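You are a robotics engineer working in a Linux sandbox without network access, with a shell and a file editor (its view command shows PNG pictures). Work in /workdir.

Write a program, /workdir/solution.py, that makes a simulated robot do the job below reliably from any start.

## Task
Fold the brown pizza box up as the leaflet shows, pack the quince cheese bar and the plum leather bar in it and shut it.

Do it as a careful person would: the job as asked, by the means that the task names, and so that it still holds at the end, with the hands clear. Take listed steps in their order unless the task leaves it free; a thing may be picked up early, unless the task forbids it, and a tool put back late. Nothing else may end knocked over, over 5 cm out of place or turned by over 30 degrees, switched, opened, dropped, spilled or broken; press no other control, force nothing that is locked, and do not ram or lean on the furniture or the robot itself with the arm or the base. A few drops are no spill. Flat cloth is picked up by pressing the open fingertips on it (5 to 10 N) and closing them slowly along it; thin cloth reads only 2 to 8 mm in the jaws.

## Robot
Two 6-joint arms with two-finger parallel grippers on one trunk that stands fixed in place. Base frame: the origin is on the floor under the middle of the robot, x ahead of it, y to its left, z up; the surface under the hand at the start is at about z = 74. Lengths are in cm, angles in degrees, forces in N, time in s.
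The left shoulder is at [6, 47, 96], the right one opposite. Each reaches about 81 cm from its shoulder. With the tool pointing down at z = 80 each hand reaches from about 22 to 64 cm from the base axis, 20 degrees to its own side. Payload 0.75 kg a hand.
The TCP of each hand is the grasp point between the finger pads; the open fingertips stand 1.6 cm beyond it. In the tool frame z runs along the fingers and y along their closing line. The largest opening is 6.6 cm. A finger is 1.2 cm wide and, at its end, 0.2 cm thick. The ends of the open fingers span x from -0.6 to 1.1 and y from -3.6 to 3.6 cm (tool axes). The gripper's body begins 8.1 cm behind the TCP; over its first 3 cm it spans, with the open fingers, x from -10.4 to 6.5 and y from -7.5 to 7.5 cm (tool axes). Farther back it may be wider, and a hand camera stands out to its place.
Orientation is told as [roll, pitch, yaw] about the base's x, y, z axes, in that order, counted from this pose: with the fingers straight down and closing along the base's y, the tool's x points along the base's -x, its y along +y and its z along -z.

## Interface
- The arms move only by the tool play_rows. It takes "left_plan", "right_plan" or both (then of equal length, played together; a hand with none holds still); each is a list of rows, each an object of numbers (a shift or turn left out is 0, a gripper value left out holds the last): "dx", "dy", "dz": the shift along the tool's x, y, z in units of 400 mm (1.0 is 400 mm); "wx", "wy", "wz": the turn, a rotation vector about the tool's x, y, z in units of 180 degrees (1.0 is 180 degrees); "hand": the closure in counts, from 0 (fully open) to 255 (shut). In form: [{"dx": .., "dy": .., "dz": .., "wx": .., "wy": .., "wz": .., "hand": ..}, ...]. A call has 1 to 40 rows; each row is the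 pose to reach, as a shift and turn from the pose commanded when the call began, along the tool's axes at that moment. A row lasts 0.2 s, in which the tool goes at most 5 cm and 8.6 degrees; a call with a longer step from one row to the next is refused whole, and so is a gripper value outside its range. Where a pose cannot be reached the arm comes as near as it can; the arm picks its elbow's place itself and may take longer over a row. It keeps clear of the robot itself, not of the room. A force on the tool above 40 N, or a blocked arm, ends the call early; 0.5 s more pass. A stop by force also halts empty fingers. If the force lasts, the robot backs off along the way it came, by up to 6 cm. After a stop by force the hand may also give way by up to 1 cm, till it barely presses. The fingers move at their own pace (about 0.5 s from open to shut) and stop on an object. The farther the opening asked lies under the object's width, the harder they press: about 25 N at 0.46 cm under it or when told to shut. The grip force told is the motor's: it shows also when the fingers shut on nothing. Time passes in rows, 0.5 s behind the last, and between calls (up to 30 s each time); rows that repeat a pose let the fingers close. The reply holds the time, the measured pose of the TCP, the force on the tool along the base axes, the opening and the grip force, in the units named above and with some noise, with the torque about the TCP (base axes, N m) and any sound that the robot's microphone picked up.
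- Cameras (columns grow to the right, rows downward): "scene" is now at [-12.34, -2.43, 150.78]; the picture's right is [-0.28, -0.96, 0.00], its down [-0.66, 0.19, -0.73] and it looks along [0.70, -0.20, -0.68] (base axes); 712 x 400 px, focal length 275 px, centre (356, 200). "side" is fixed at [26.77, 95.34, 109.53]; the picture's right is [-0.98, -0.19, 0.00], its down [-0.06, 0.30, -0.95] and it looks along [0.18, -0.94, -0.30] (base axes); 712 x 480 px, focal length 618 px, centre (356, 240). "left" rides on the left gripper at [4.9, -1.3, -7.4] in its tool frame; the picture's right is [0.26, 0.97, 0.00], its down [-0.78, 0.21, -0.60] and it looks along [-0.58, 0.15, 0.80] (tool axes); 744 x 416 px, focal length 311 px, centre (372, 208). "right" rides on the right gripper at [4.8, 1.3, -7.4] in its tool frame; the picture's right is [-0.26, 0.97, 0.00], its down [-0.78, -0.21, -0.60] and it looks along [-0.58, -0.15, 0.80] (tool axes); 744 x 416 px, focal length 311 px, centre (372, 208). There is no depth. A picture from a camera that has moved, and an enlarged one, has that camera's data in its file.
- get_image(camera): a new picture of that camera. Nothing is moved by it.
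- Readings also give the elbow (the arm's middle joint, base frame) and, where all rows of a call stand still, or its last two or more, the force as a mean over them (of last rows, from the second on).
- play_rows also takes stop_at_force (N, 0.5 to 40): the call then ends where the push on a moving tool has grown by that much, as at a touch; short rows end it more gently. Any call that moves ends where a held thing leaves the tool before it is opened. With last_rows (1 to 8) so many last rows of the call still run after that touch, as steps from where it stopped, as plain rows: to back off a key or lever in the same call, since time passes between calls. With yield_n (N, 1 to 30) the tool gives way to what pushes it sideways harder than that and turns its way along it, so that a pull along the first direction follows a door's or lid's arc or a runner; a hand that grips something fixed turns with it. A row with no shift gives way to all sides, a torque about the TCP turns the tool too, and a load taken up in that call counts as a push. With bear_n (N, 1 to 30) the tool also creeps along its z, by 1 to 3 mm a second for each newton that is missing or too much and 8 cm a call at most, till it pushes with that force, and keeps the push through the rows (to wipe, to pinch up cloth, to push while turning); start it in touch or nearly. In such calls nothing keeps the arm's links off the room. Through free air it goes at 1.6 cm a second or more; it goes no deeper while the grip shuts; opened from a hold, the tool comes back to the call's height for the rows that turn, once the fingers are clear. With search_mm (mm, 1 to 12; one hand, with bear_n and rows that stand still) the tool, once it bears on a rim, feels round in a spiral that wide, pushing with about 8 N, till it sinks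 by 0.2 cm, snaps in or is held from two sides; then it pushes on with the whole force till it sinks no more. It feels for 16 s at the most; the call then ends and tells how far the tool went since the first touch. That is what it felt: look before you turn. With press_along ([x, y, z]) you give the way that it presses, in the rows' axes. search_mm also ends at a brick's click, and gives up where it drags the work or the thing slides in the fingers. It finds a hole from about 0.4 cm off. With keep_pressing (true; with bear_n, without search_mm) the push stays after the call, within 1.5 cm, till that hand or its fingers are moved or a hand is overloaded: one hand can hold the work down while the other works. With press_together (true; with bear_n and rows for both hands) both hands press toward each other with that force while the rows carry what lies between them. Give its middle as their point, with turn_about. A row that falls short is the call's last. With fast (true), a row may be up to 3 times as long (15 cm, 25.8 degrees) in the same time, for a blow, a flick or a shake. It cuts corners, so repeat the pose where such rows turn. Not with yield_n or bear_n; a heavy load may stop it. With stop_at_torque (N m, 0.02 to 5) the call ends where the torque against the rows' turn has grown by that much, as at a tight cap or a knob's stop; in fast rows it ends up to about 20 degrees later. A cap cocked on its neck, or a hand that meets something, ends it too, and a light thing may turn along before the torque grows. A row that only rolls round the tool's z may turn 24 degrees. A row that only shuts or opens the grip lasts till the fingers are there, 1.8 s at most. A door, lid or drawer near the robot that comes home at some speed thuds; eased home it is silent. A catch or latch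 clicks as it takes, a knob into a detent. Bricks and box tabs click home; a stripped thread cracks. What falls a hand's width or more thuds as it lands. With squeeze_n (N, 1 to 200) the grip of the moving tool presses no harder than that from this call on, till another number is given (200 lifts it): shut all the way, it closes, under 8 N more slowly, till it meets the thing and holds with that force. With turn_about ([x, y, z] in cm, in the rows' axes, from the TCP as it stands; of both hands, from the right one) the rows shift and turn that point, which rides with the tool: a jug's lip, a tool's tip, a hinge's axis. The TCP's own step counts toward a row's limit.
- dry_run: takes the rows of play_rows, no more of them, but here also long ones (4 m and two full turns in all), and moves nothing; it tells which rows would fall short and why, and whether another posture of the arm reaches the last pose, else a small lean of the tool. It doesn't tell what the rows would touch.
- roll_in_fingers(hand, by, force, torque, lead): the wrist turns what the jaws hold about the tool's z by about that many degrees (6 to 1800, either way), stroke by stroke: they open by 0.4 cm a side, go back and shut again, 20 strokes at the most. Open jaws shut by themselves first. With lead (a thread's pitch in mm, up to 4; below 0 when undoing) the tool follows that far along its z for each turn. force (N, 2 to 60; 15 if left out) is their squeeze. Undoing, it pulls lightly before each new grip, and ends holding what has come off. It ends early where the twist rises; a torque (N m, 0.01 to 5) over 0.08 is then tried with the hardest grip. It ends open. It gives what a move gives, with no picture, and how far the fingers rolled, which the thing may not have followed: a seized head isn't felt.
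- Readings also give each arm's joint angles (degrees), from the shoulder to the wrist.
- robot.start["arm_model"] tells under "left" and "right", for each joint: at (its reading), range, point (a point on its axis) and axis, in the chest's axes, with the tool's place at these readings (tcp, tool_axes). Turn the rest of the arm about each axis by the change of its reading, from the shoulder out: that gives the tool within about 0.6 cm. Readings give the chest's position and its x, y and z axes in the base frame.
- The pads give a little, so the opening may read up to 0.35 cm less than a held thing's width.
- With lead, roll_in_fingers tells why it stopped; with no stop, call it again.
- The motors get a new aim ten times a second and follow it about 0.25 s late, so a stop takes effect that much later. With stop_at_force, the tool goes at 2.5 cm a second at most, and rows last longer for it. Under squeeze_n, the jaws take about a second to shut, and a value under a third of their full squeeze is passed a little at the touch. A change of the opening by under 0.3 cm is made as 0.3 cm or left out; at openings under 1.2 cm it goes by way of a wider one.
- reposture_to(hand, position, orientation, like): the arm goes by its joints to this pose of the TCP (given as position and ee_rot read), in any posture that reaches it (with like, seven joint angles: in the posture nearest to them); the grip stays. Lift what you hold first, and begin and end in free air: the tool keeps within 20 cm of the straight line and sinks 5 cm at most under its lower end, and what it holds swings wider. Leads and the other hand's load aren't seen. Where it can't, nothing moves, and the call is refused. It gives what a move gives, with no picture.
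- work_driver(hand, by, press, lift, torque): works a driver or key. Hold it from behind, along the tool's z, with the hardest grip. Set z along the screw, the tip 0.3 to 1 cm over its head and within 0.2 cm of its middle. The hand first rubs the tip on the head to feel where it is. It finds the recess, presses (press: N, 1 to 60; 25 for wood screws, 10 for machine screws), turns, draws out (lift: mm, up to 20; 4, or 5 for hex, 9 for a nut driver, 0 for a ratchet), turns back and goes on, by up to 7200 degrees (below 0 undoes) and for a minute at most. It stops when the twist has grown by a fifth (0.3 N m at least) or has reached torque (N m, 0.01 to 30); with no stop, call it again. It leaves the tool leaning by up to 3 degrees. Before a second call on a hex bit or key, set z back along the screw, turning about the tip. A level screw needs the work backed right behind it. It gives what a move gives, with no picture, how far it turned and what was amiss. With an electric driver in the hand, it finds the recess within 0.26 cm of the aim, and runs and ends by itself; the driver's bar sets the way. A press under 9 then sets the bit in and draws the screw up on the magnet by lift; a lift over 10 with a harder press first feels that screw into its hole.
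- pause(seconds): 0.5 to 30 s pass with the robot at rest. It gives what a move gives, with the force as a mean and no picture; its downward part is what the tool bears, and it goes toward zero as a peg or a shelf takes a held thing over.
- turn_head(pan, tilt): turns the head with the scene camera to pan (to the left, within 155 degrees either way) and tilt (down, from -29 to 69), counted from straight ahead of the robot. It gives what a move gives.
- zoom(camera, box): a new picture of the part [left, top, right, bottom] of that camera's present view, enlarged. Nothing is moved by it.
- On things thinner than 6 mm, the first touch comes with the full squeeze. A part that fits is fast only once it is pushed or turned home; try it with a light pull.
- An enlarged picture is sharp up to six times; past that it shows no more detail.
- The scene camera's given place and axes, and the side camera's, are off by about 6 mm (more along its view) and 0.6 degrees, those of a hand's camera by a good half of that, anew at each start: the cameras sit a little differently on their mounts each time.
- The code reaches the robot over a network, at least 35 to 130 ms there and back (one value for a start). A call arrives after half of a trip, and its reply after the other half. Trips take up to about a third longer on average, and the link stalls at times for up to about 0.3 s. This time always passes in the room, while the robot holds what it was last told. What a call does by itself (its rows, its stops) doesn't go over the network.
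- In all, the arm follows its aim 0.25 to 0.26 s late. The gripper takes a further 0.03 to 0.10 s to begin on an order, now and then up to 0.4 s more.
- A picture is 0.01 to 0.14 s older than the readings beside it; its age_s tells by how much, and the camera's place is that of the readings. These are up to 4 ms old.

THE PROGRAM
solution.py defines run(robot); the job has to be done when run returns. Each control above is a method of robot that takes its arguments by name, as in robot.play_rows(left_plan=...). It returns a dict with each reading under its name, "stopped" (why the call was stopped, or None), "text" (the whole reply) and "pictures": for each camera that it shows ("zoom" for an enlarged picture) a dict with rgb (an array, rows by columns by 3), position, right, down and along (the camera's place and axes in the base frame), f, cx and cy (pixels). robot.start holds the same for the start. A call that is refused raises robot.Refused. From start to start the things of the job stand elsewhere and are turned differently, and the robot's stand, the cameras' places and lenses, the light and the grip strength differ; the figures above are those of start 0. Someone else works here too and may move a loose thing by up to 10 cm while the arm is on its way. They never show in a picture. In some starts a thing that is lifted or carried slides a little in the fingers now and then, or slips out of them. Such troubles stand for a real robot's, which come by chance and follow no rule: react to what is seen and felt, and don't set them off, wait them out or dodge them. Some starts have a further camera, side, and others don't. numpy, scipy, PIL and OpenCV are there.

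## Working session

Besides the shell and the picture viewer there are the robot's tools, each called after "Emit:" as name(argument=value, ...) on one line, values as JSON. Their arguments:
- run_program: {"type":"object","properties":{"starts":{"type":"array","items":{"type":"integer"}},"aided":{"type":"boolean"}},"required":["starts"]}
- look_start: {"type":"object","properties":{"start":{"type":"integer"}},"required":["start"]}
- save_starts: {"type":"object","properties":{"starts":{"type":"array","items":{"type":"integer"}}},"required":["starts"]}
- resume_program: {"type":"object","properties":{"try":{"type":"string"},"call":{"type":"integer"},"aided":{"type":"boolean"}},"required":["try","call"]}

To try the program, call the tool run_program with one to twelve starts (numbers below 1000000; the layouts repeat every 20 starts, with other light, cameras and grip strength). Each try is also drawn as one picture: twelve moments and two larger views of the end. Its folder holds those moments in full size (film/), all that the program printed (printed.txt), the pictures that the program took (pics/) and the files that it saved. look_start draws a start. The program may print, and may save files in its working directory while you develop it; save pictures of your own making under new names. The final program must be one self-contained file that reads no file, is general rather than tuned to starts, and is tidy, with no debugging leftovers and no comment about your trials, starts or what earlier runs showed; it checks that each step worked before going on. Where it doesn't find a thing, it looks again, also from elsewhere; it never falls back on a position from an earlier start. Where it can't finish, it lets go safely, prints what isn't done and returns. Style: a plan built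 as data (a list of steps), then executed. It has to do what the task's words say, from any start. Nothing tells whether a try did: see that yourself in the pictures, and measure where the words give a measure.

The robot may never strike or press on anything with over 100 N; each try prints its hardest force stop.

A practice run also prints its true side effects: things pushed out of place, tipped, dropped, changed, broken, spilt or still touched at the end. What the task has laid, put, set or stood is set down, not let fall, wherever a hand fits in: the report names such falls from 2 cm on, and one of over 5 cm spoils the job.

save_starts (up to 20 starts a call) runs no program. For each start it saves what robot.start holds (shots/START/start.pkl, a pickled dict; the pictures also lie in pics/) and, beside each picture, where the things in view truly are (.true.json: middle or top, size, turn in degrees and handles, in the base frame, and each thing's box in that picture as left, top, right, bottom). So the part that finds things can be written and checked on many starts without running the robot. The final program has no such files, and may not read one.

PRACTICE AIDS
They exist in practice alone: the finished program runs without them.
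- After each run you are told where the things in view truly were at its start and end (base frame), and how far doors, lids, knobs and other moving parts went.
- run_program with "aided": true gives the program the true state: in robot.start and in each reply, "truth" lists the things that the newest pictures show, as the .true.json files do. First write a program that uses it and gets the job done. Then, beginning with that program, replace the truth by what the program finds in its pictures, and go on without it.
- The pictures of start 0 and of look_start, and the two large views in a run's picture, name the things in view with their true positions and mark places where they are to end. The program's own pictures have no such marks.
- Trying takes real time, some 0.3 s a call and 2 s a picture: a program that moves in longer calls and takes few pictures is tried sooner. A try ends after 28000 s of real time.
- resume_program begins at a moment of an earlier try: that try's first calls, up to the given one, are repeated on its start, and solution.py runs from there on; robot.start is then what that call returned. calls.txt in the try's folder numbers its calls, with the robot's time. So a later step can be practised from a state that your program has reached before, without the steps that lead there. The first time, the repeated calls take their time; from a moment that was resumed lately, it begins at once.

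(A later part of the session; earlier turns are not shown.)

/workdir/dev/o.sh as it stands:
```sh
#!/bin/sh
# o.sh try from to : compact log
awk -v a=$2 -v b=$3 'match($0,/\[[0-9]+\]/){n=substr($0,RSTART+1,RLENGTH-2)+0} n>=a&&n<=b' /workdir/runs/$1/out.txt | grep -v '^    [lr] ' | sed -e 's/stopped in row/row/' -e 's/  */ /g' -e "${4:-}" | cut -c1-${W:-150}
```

```bash
cd /workdir; F='s/ [FN][BF]E=[0-9]*//g;s/ FaS=[0-9]*//;s/ NS=[0-9]*//;s/ FW=90//;s/ IW=[0-9]*//;s/ WT=[0-9]*//'; n=$(grep -m1 'fold the back wall up' runs/077_start19/out.txt | sed 's/.*\[\([0-9]*\)\].*/\1/'); W=150 sh dev/o.sh 077_start19 $n $((n+26)) "$F"; W=150 sh dev/o.sh 077_start19 636 664 "$F"; echo; n=$(grep -m1 'fold the back wall up' runs/074_start2/out.txt | sed 's/.*\[\([0-9]*\)\].*/\1/'); W=150 sh dev/o.sh 074_start2 $n $((n+26)) "$F"
```

```text
 [474] look 36.1,1.3,0.6 err 0.0,0.0,0.1 mis 0.000 FW=89(100)(90)(90)
== [474] fold the back wall up t=920 | @36.3,1.8 1 t0
 [480] taken r:e -0.0,0.0,0.2 F 2,5,8 o0.84 | @36.3,1.8 1 t0
 [483] on flap l:e -0.0,-0.2,0.1 F -1,-0,2 o0.4 | BW=-3 LF=22 @36.3,1.6 1 t11
 [485] back up l:e -0.1,0.3,0.0 F -10,14,-5 o0.25 | BW=-3 L=10 @36.1,2.0 1 t1
 [490] look 35.9,1.4,0.4 err -0.0,0.0,0.1 mis 0.000(98) BW=14 L=-2 LF=7(90)(90)
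 bar q 47.8,-35.2,-90.0 0.80 true 47.8,-35.1,-90.7
 bar p 55.8,-14.4,-90.0 0.82 true 55.8,-14.3,88.3
== [491] fold the near wing t=965 | BW=13 LF=7 @36.1,1.9 1 t0
 [497] taken r:e 0.0,0.1,0.1 F 2,4,6 o0.84 | BW=13 LF=7 @36.1,1.9 1 t0
 [640] taken r:e 0.1,0.0,0.0 F 3,3,6 o0.84 | BW=10 FLW=94 LF=73 NLW=93 @35.1,-12.6 3 t0
 [644] look 35.4,-12.3,5.9 err 0.1,0.0,0.2 mis 0.002(82)(97)(89)
 [648] taken r:e -0.0,0.1,0.1 F 1,0,5 o0.84 | BW=10 FLW=94 LF=73 NLW=93 @35.7,-11.8 6 t0
 [652] TEXT row 3 (left hand): the force on the tool passed its limit at 42 N (the readings are from 
 [652] at stop l:e -2.8,27.5,-19.3 F 1,-2,-1 o0.0 | BW=10 FLW=94 LF=73 NLW=93 @35.7,-11.8 6 t0
Could not shut the lid at this go: row 3 (left hand): the force on the tool passed its limit at 42 N (the readings are from after the stop); the comma
 [660] look 34.0,-11.4,18.8 err -1.3,0.9,13.2 mis 1.000 FW=85(90)(97) BW=40(10) L=-2 LF=78(73)(89)(89) NLW=97(93)
 [661] look 34.6,-11.8,18.6 err -0.8,0.6,12.9 mis 1.000(97) BW=38(10) L=-3 LF=80(73) FLW=97(94)(89) NLW=99(93)
 [662] look 33.7,-10.6,-5.9 err -1.7,1.7,-11.6 mis 0.057 FW=81(90)(97) BW=-5(10) L=-3 LF=85(73)(89)(90)(92) FLW=91(94)(89) NLW=89(93)
 [663] look 33.5,-10.2,-7.6 err -1.9,2.1,-13.3 mis 0.078 FW=74(90)-1(83)(97) BW=2(10) L=-3 LF=134(73)(89)(90)(92) FLW=112(94)(89)(90)-10(94) NLW=37(93
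 [664] look 34.4,-11.3,-1.8 err -1.0,1.0,-7.5 mis 0.042 FW=82(90)(83)(97) BW=4(10) L=-6(-1) LF=94(73)-2(89) FLW=100(94)(89)(90)-2(94) NLW=51(93)
Could not shut the lid at this go: the box does not look as it should

 [449] look 36.3,0.8,1.5 err -0.0,0.1,-0.0 mis 0.000(80)(99)(90)
== [449] fold the back wall up t=826 | @36.6,0.7 1 t0
 [454] taken r:e 0.0,-0.0,-0.0 F 2,3,6 o0.84 | @36.6,0.7 1 t0
 [457] on flap l:e -0.1,-0.0,-0.1 F -0,-1,1 o0.65 | LF=16 @36.7,0.4 1 t11
 [459] back up l:e -0.2,-0.0,0.0 F -11,13,-5 o0.22 | BW=84 L=9 @36.6,0.8 1 t1
 [464] look 36.1,0.8,1.1 err 0.0,0.1,0.1 mis 0.000(81)(98) BW=14 L=-2 LF=10(90)
 bar q 49.8,-32.8,3.0 0.77 true 50.0,-33.2,0.2
 bar p 55.8,-14.0,-90.0 0.81 true 56.1,-14.3,89.2
== [465] fold the near wing t=870 | BW=13 LF=10 @36.5,0.7 1 t0
 [470] taken r:e -0.0,0.1,-0.1 F 2,1,6 o0.84 | BW=13 LF=10 @36.5,0.9 1 t0
 [474] look 38.2,-14.5,-4.7 err -0.0,0.2,-0.0 mis 0.000(98)(90)(89)
```

```bash
cd /workdir && for s in 1 3 5 15 6 8 9 11 13 14 16 19; do grep -h -E 'crushed' runs/077_start$s/out.txt | sed -E 's/.*crushed ([0-9]+ a[0-9]+ t[0-9]+) (.):e.* F ([-0-9,]+) .* (FaS=[0-9]+)(.* (NS=[0-9]+))?.*/\2 \1 \4 \6;/' | tr '\n' ' '; echo " <$s"; done; W=140 sh dev/o.sh 077_start16 225 480 | grep -E 'look|Could|stop' | head -24
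```

```text
l 0 a155 t42 FaS=154 ; r 0 a149 t39 FaS=87 NS=150; r 0 a150 t39 FaS=87 NS=152;  <1
l 0 a155 t42 FaS=154 ; r 0 a149 t39 FaS=87 NS=150; r 0 a151 t39 FaS=87 NS=152;  <3
l 0 a154 t43 FaS=155 ; r 0 a149 t39 FaS=88 NS=151; r 0 a150 t39 FaS=88 NS=153;  <5
l 0 a153 t43 FaS=152 ; r 0 a149 t39 FaS=86 NS=150;  <15
l 0 a155 t42 FaS=156 ; r 0 a149 t39 FaS=90 NS=150;  <6
l 0 a156 t43 FaS=155 ; r 0 a149 t39 FaS=88 NS=150;  <8
l 0 a155 t43 FaS=156 ; r 0 a150 t40 FaS=89 NS=151;  <9
l 0 a155 t43 FaS=154 ; r 0 a150 t39 FaS=87 NS=150; r 0 a151 t39 FaS=87 NS=152;  <11
l 0 a155 t42 FaS=155 ; r 0 a149 t39 FaS=87 NS=150;  <13
l 0 a156 t42 FaS=156 ;  <14
l 0 a155 t43 FaS=153 ; r 0 a150 t39 FaS=86 NS=150;  <16
l 0 a155 t43 FaS=154 ; r 0 a150 t39 FaS=88 NS=150; r 0 a150 t39 FaS=88 NS=150;  <19
 [241] look 31.7,1.9,5.8 err 0.0,0.0,-0.0 mis 0.001 FaS=88 FFE=-21 FBE=-21
 [251] look 38.2,-4.1,7.8 err -0.0,0.0,-0.0 mis 0.001 
 [273] look 38.4,-3.8,9.1 err 0.0,0.0,0.0 mis 0.001 NS=21
 [284] look 39.8,-3.9,5.8 err 0.0,0.1,0.0 mis 0.001 NS=34
 [295] look 40.5,-4.0,3.9 err 0.0,0.0,0.0 mis 0.000 NS=24
 [306] look 38.9,-4.7,7.0 err -0.0,0.1,-0.0 mis 0.001 
 [320] look 40.1,-5.1,4.0 err -0.0,0.0,0.0 mis 0.000 NS=36
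 [331] look 40.6,-5.2,2.2 err -0.0,0.0,-0.0 mis 0.000 NS=22
 [341] look 39.0,-4.6,6.1 err -0.0,0.0,-0.0 mis 0.000 
 [355] look 40.5,-5.2,2.2 err -0.0,0.0,0.0 mis 0.001 NS=34
 [366] look 39.1,-4.7,5.9 err -0.0,0.0,0.0 mis 0.001 
 [380] look 39.8,-4.9,3.8 err 0.0,0.0,-0.0 mis 0.000 NS=27
 [390] look 39.0,-4.6,6.6 err -0.0,0.0,0.0 mis 0.000 
 [402] look 40.2,-4.5,4.6 err -0.0,0.0,-0.0 mis 0.000 NS=40
 [414] look 41.3,-4.4,2.9 err -0.0,0.1,-0.0 mis 0.000 NS=32
 [425] look 38.9,-4.9,5.8 err -0.0,0.1,-0.0 mis 0.001 
 [437] look 39.9,-5.1,3.3 err -0.0,0.0,0.0 mis 0.000 NS=47
 [448] look 38.8,-4.5,7.0 err -0.0,0.0,-0.0 mis 0.000 
 [461] look 39.8,-4.8,4.7 err 0.0,0.0,0.1 mis 0.000 NS=67(72)
 [479] look 39.8,-4.9,4.5 err -0.0,0.0,-0.0 mis 0.000 NS=82(85) NFE=-12 NBE=-13
```

```bash
cd /workdir && sed -n 1,112p dev/see.py
```

```text
# ---------------------------------------------------------------- the table and the bars
BAR_LONG, BAR_WIDE, BAR_HIGH = 9.5, 4.6, 1.7
QUINCE, PLUM = "quince cheese bar", "plum leather bar"
# The mix of red, green and blue in which each bar stands out, and the level that parts it from all else.
BAR_HUES = {QUINCE: (vec(0, 1, -1), 0.15), PLUM: (vec(0.5, -1, 0.5), 0.06)}
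MAP_FROM, MAP_CELL, MAP_SIZE = vec(15, -60), 0.5, (130, 260)


def chroma(rgb):
    soft = cv2.GaussianBlur(rgb.astype(np.float32), (0, 0), 0.7)
    return soft / (soft.sum(2, keepdims=True) + 20)


def ground(corner, cell, size, high=0.0):
    """A grid of points on a level."""
    steps = [corner[k] + cell * np.arange(size[k]) for k in (0, 1)]
    return np.stack(np.meshgrid(*steps, [TABLE + high], indexing="ij"), -1)[:, :, 0]


def oblong(place, long, wide):
    return place[:2] + np.array([(1, 1), (-1, 1), (-1, -1), (1, -1)]) * (long / 2, wide / 2) @ rot(Z, place[2])[:2, :2].T


def drawn(outlines, corner=MAP_FROM, cell=MAP_CELL, size=MAP_SIZE):
    """The cells of a grid that lie in any of these outlines."""
    cells = np.zeros(size, np.uint8)
    for outline in outlines:
        cv2.fillPoly(cells, [np.round((outline[:, :2] - corner)[:, ::-1] / cell * 16).astype(np.int32)], 1, shift=4)
    return cells > 0


def distance_to(cells):
    return cv2.distanceTransform((~cells).astype(np.uint8), cv2.DIST_L2, 5) * MAP_CELL


def on_map(values, points):
    i, j = np.clip(np.round((points[:, :2] - MAP_FROM) / MAP_CELL).astype(int), 0, np.subtract(MAP_SIZE, 1)).T
    return values[i, j]


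def panel_outlines(pose, angles):
    return [origin + np.c_[corners, 0 * corners[:, 0]] @ axes.T
            for origin, axes, (*_, corners) in zip(*placements(pose, angles), PANELS.values())]


def map_table(view, known):
    """Which cells of the map are table, and how far each is from what stands on it; the known outlines count as table."""
    pixels, beside = project(view, ground(MAP_FROM, MAP_CELL, MAP_SIZE)), distance_to(drawn(known))
    blue, light = sample(chroma(view["rgb"]) @ (Z - X).astype(np.float32), pixels), sample(brightness(view["rgb"]), pixels)
    ring = (beside > 2) & (beside < 6)
    table = ((blue > np.median(blue[ring]) - 0.055) & (light > 0.55 * np.median(light[ring]))) | (beside < 2)
    table = cv2.morphologyEx(table.astype(np.uint8), cv2.MORPH_OPEN, np.ones((5, 5), np.uint8))
    table = cv2.morphologyEx(table, cv2.MORPH_CLOSE, np.ones((3, 3), np.uint8))
    hull = cv2.fillConvexPoly(np.zeros_like(table), cv2.convexHull(cv2.findNonZero(table)), 1)
    standing = cv2.morphologyEx(hull - table, cv2.MORPH_OPEN, np.ones((13, 13), np.uint8)) > 0
    return table > 0, distance_to(standing) - distance_to(~standing)


def search_bar(view, name, middle, reach, cell):
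    """The place (x, y, yaw) at which a bar's shape best covers its colour, and how well it does."""
    mix, level = BAR_HUES[name]
    half = int(7 / cell)
    size = 2 * (int(reach / cell) + half) + 1
    corner = middle[:2] - cell * (size // 2)
    grid = ground(corner, cell, (size, size), BAR_HIGH / 2)
    like = np.clip((sample(chroma(view["rgb"]), project(view, grid)) @ mix.astype(np.float32) - level) / 0.06 + 0.5, 0, 1) * in_view(view, grid)
    best = (-1.0, None)
    for yaw in range(-90, 90, 3):
        bar, label, around = (drawn([oblong(vec(0, 0, yaw), *sizes)], -cell * half, cell, (2 * half + 1,) * 2)
                              for sizes in ((BAR_LONG, BAR_WIDE), (4, BAR_WIDE + 3), (BAR_LONG + 3, BAR_WIDE + 3)))
        ends, rim = bar & ~label, around & ~bar
        shape = (ends + 0.3 * (bar & label) - rim) / ends.sum()
        score = cv2.matchTemplate(like.astype(np.float32), shape.astype(np.float32), cv2.TM_CCORR)
        score = cv2.GaussianBlur(score, (0, 0), 0.25 / cell)
        i, j = np.unravel_index(score.argmax(), score.shape)
        if score[i, j] > best[0]:
            best = score[i, j], np.r_[grid[i + half, j + half, :2], yaw]
    return best[1], best[0]


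# ---------------------------------------------------------------- the folds as a picture shows them
SLABS = [np.array([(u, v, z) for u, v in corners for z in (0, CARD)]) for *_, corners in PANELS.values()]
RANGES = {"side": (0, 100), "ear": (-45, 110), "wing": (0, 110), "flap": (0, 130), "wall": (0, 110), "top": (0, 110), "lid": (0, 100)}
CHAINS = (("front wall", "wall top", "inner wall"), ("back wall", "lid"))


def fluted_edges():
    """Which rim points lie on cut edges across the flutes; those show as dark dashed lines."""
    beyond = (RIM_POINT + 0.12 * RIM_OUT)[:, :2].astype(np.float32)
    joined = [any(cv2.pointPolygonTest(corners.astype(np.float32), point.tolist(), False) > 0 for *_, corners in PANELS.values()) for point in beyond]
    return np.flatnonzero((np.abs(RIM_ALONG[:, 1]) > 0.6) & (RIM_POINT[:, 2] < CARD / 2) & ~np.array(joined))


FLUTED = fluted_edges()


class Evidence:
    """Tells how well a pose and a set of angles explain a picture: by what is card-coloured and by the dark cut edges."""

    def __init__(self, view):
        self.view, colours = view, chroma(view["rgb"])
        warm = colours[..., 0] - colours[..., 2]
        card, table = np.percentile(warm[warm > 0.02], 60), np.percentile(warm[warm < 0.02], 20)
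        light = np.log(brightness(view["rgb"]) + 10)
        lit = np.clip((light - np.median(light[warm > card]) + 0.65) / 0.2, 0, 1)
        self.card = (np.clip(2 * warm / card - 0.4, 0, 1) - np.clip(2 * warm / table - 0.4, 0, 1) * lit).astype(np.float32)
        self.card[colours @ BAR_HUES[PLUM][0] > BAR_HUES[PLUM][1]] = 0
        lines = cv2.morphologyEx(light, cv2.MORPH_BLACKHAT, np.ones((5, 5), np.uint8))
        self.lines = cv2.GaussianBlur(np.clip(lines / 0.35, 0, 1), (0, 0), 0.7)
```

```bash
cd /workdir && sed -n 112,196p dev/see.py; for s in 1 3 5 15 6 8 9 11 13 14 19; do grep -h 'look' runs/077_start$s/out.txt | grep -o 'FaS=[0-9]*' | head -$(grep -c '== .*far side' runs/077_start$s/out.txt) | tr '\n' ' ' | sed 's/FaS=//g'; echo -n '| '; grep -h 'look' runs/077_start$s/out.txt | grep -o ' NS=[0-9]*' | head -$(grep -c '== .*near side' runs/077_start$s/out.txt) | tr '\n' ' '| sed 's/ NS=//g'; echo " <$s"; done
```

```text
    def dim_foot(self, pose):
        """The foot of the near side is dark at any angle, so it does not count as a cut edge."""
        origin, axes = frame(pose)
        ends = project(self.view, origin + np.array([(-8.25, -15, 0.15), (-8.25, 15, 0.15)]) @ axes.T)
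        foot = cv2.line(np.zeros(self.lines.shape, np.uint8), *ends.astype(int).tolist(), 1, 7) > 0
        self.lines[foot] = np.minimum(self.lines[foot], 0.3)

    def cover(self, placement):
        mask = np.zeros(self.card.shape, np.uint8)
        for origin, axes, slab in zip(*placement, SLABS):
            corners = np.round((project(self.view, origin + slab @ axes.T) - 1) * 16).astype(np.int32)
            cv2.fillConvexPoly(mask, cv2.convexHull(corners), 1, shift=4)
        return cv2.erode(mask, np.ones((2, 2), np.uint8))

    def score(self, pose, angles):
        view, placement = self.view, placements(pose, angles)
        axes = placement[1][RIM_PANEL[FLUTED]]
        points = rim_points(placement, FLUTED) + axes[:, :, 2] * (CARD / 2 - 0.02)
        rays, pixels = points - view["position"], project(view, points)
        depth = rays @ view["along"]
        facing = -np.einsum("nij,nj,ni->n", axes, RIM_OUT[FLUTED], rays) / depth
        shown = np.flatnonzero((facing > 0.2) & in_view(view, points))
        shown = shown[depth_of_card(view, placement, pixels[shown]) > depth[shown] - 0.3]
        dark = sample(self.lines, pixels[None, shown])[0] if len(shown) else 0.0
        pixel = (frame(pose)[0] - view["position"]) @ view["along"] / view["f"]
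        return pixel ** 2 * float(np.vdot(self.card, self.cover(placement))) + 0.6 * ((dark - 0.2) * np.minimum(facing[shown], 0.8)).sum()

    def locate(self, pose, angles, turns):
        """The pose, turned by one of these angles and shifted anywhere nearby, that best covers the card."""
        card, best = cv2.copyMakeBorder(self.card[::4, ::4], *[30] * 4, cv2.BORDER_CONSTANT), (-np.inf, pose)
        middle = np.r_[pose[:2], TABLE]
        pixels_per_cm = (project(self.view, middle + np.array([X, Y])) - project(self.view, middle)).T
        for yaw in turns:
            turned = pose + (0, 0, yaw)
            score = cv2.matchTemplate(card, self.cover(placements(turned, angles))[::4, ::4].astype(np.float32), cv2.TM_CCORR)
            i, j = np.unravel_index(score.argmax(), score.shape)
            if score[i, j] > best[0]:
                best = score[i, j], turned + np.r_[np.linalg.solve(pixels_per_cm, 4 * vec(j - 30, i - 30)), 0]
        return best[1]

    def scan(self, pose, angles, choices, pull=0.004):
        """The best of the choices of angles for some panels; a slight pull keeps them where they were if the picture does not tell."""
        tries = [dict(zip(choices, values)) for values in product(*choices.values())]
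        return {**angles, **max(tries, key=lambda t: self.score(pose, {**angles, **t}) - pull * sum(abs(t[p] - angles[p]) for p in t))}

    def misfit(self, pose, angles):
        """The share of the box's shape in which the picture shows table."""
        return (self.card[self.cover(placements(pose, angles)) > 0] < -0.5).mean()


def fit_box(view, pose, angles, reaches, loose=()):
    """The pose and the loose panels' angles that fit the outline best, and how many of its points agree."""
    x, _, count = fit_outline(view, pose, angles, [1e-3] * 6, (2, 2, 4), reaches, loose)
    return pose + x[6:9], {**angles, **{part: angles[part] + a for part, a in zip(loose, x[9:])}}, count


def measure_box(view, pose, angles, unsure, turns):
    """The box's pose and angles in a picture, from where they were expected, and the misfit; unsure panels are sought at any angle."""
    evidence = Evidence(view)
    parts = [part for part in PANELS if part in unsure]
    bent = [part for part in PANELS if part in unsure or abs(angles[part]) > 3]

    def span(part, step):
        return np.r_[angles[part], np.arange(*RANGES[part.split()[-1]], step)]

    pose = fit_box(view, evidence.locate(pose, angles, turns), angles, (16, 8, 4), bent)[0]
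    evidence.dim_foot(pose)
    for chain in CHAINS:
        if unsure.issuperset(chain):
            angles = evidence.scan(pose, angles, {part: span(part, 22.0) for part in chain})
    for _ in range(2):
        for part in parts:
            angles = evidence.scan(pose, angles, {part: span(part, 2.0)})
        pose = fit_box(view, pose, angles, (6, 3, 3), bent)[0]
    for part in bent:
        angles = evidence.scan(pose, angles, {part: angles[part] + np.arange(-8, 8.1, 1.0)}, 0.004 if part in unsure else 0.06)
    pose, angles, count = fit_box(view, pose, angles, (3, 3), bent)
    return pose, angles, evidence.misfit(pose, angles) if count > 40 else 1.0


def apart(a, b):
    """How far two poses differ, in cm at the box's rim."""
    return np.linalg.norm((a - b)[:2]) + abs(wrap(a[2] - b[2])) / 5
 24 45 56 60 89 | 21 35 51 70 82 87  <1
24 45 54 62 89 | 19 33 49 73 75 83  <3
25 43 57 60 89 | 21 34 48 74 83 87  <5
25 44 55 63 88 | 20 35 25 38 56 67 84  <15
25 45 55 62 91 |  22 35 48 75  <6
21 45 46 58 58 59 59 89 | 23 37 53 70 84  <8
 24 45 57 62  | 1 23 39 32 47 81  <9
25 46 57 61 88 | 20 34 50 66 83 87  <11
24 46 58 58 58 57 58 58 57 | 22 35 50 75 85  <13
24 45 58 59 59 51 |   <14
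25 45 53 65 89 | 20 33 48 70 83 85  <19
```

```bash
cd /workdir && F='s/ [FN][BF]E=[0-9]*//g;s/ FaS=[0-9]*//;s/ FW=90//;s/ IW=[0-9]*//;s/ WT=[0-9]*//;s/ [FN]LW=[0-9]*//g;s/ LF=[0-9]*//'; W=140 sh dev/o.sh 077_start3 262 270 "$F"; echo; W=140 sh dev/o.sh 077_start9 300 336 "$F" | grep -v look; echo;  W=140 sh dev/o.sh 077_start9 662 700 "$F" | grep -v look; echo; W=140 sh dev/o.sh 077_start13 672 690 "$F" | grep -v look
```

```text
 [266] bite r:e 0.0,-0.2,-0.1 F -3,-3,13 o5.41 |-23-22 NS=54 @38.8,-5.0 7 t0
 [268] TEXT row 6 (right hand): the force on the tool passed its limit at 46 N (the readings are from
 [268] at stop r:e -0.6,-0.4,-0.0 F 3,3,0 o1.31 |-23-22 NS=130 @38.8,-5.0 7 t0
Could not fold the near side up at this go: row 6 (right hand): the force on the tool passed its limit at 46 N (the readings are from after 

 [301] bite r:e 0.1,-0.1,0.0 F -2,-2,16 o5.5 |-31-30 NS=38 @38.1,-4.9 6 t0
 [302] TEXT row 33 (right hand): the force on the tool passed its limit at 40 N (the readings are fro
 [302] at stop r:e -0.0,-0.4,-0.4 F 3,1,4 o4.22 |-31-30 NS=95 @38.1,-4.9 6 t0
Could not fold the near side up at this go: row 33 (right hand): the force on the tool passed its limit at 40 N (the readings are from after
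== [308] fold the near side up t=542 |-31-30 NS=47 @39.7,-4.3 9 t0
 [314] dragged l:e -0.3,0.1,0.1 F 9,-3,2 o6.6 r:e -0.3,-0.5,0.0 F 13,3,-0 o6.6 |-31-30 NS=47 @38.0,-4.7 8 t0
 [327] bite r:e 0.1,-0.2,0.0 F -3,-3,15 o5.38 |-31-30 NS=52 @37.8,-4.7 8 t0
 [329] TEXT row 6 (right hand): the held thing left
 [331] TEXT stopped (right hand): the held thing left the tool
Could not fold the near side up at this go: stopped (right hand): the held thing left the tool; the commanded pose is now the measured one

 bar q 38.6,-12.0,-81.0 0.72 true 38.4,-11.8,-84.5
 bar p 32.2,-44.0,0.0 0.88 true 32.2,-44.3,-0.5
 bar q 38.6,-12.0,-81.0 0.73 true 38.4,-11.8,-84.5
 bar p 32.2,-44.0,0.0 0.88 true 32.2,-44.3,-0.5
== [665] pack the plum leather bar t=1250 | BW=9 NS=89 @34.6,-12.7 5 t0
 bar p 32.4,-44.2,-3.0 0.71 true 32.2,-44.3,-0.5
 [671] carry r:e 0.3,0.3,-0.1 F -3,0,3 o0.0 | BW=9 NS=89 @34.6,-12.7 5 t0
Could not pack the plum leather bar at this go: the plum leather bar is not between the fingers
 bar q 38.6,-12.0,-81.0 0.73 true 38.4,-11.8,-84.5
 bar p 23.8,-40.8,-18.0 0.46 true 23.4,-41.6,-1.5
== [676] pack the plum leather bar t=1268 | BW=9 NS=89 @34.6,-12.7 5 t0
 bar p 23.2,-41.6,0.0 0.88 true 23.4,-41.6,-1.5
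 bar p 23.2,-41.6,0.0 0.88 true 23.4,-41.6,-1.5
 [686] carry r:e -0.0,-0.1,-0.2 F -0,-1,6 o4.58 | BW=9 NS=89 @34.6,-12.7 5 t0
 [687] carry r:e -0.4,-0.3,-0.1 F -7,-4,3 o4.58 | BW=9 NS=89 @34.6,-12.7 5 t0
 [688] carry r:e -0.2,-0.5,-0.4 F -7,-8,-1 o4.58 | BW=9 NS=89 @34.6,-12.7 5 t0
 [689] put r:e -0.0,-0.3,0.0 F -1,-2,10 o4.58 | BW=9 NS=89 @34.6,-12.7 5 t0
 [690] TEXT row 1 (right hand): the force on the tool passed its limit at 40 N (the readings are from
 [690] at stop r:e -0.2,-0.4,-9.5 F -4,-3,0 o5.57 | BW=10 NS=89 @34.6,-12.7 5 t0
Could not pack the plum leather bar at this go: row 1 (right hand): the force on the tool passed its limit at 40 N (the readings are from af
 bar q 39.4,-11.6,-81.0 0.69 true 39.0,-11.6,-79.5
 bar p 33.0,-13.6,-90.0 0.86 true 32.7,-13.5,-85.5
== [697] shut the lid t=1299 | BW=10 NS=89 @34.3,-12.8 4 t0

 bar q 34.2,-44.0,-3.0 0.80 true 34.2,-44.1,-0.1
 bar p 55.8,-30.0,-90.0 0.84 true 56.0,-29.9,89.9
== [674] pack the quince cheese bar t=1269 | BW=10 NS=89 @34.5,-13.2 3 t0
 bar q 34.6,-44.2,3.0 0.74 true 34.2,-44.1,-0.1
 [679] carry r:e -0.1,0.0,-0.0 F 4,-0,1 o4.62 | BW=10 NS=89 @34.5,-13.2 3 t0
 [680] TEXT row 10 (right hand): the held thing lef
 [682] carry r:e -0.3,-0.0,-0.2 F -1,0,2 o0.0 | BW=10 NS=89 @34.5,-13.2 3 t0
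Could not pack the quince cheese bar at this go: the quince cheese bar is not between the fingers
 bar q 35.0,-36.0,18.0 0.78 true 34.9,-36.3,18.9
 bar p 55.8,-30.0,-90.0 0.85 true 56.0,-29.9,89.9
== [687] pack the quince cheese bar t=1289 | BW=10 NS=89 @34.5,-13.2 3 t0
```

```bash
cd /workdir; wc dev/*.py
```

```text
    10     29    325 dev/aid.py
    17     48    708 dev/an1.py
    26    104   1873 dev/an2.py
    39    116   2455 dev/an3.py
    56    165   3203 dev/an4.py
    15     73    849 dev/an5.py
     7     29    496 dev/an6.py
    21     83   1282 dev/an7.py
    16     60    903 dev/an8.py
   612   3644  28304 dev/core.py
    94    494   6445 dev/dbg.py
    10     29    574 dev/draw.py
    23     45    973 dev/e1.py
    12     32    871 dev/e2.py
    16     40    891 dev/e3.py
    27     60   1323 dev/e4.py
    20     67   1112 dev/e5.py
     8     30    369 dev/ed.py
    15     72   1274 dev/ev.py
    54    183   2739 dev/feas.py
    35    129   1702 dev/guard.py
    15     60    816 dev/guard2.py
   927   6472  51666 dev/job.py
    24     66   1226 dev/kin.py
    18     77   1128 dev/lay.py
    17     62    925 dev/ld.py
   124    465   6794 dev/lib0.py
    96    411   6795 dev/mock.py
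    13     39    537 dev/mont.py
     0      0      0 dev/plain.py
    21     56   1241 dev/rect.py
   195   1360  10612 dev/see.py
    17     55   1044 dev/t_bar.py
    18     58   1025 dev/t_grasp.py
     8     16    452 dev/t_hand.py
    17    103   1096 dev/t_look.py
    15     52   1040 dev/t_ov.py
    12     31    782 dev/t_seat.py
    27    108   1499 dev/t_st.py
    43    107   2683 dev/vis0.py
    14     61    680 dev/x1.py
    17     59   1111 dev/x2.py
    28    107   1852 dev/x3.py
    19     71   1150 dev/x4.py
    28     86   1539 dev/x5.py
    25     79   1457 dev/x6.py
    12     47    783 dev/x7.py
    20     63   1345 dev/y1.py
     8     23    450 dev/y2.py
     8     32    595 dev/y3.py
  2919  15758 160994 total
```

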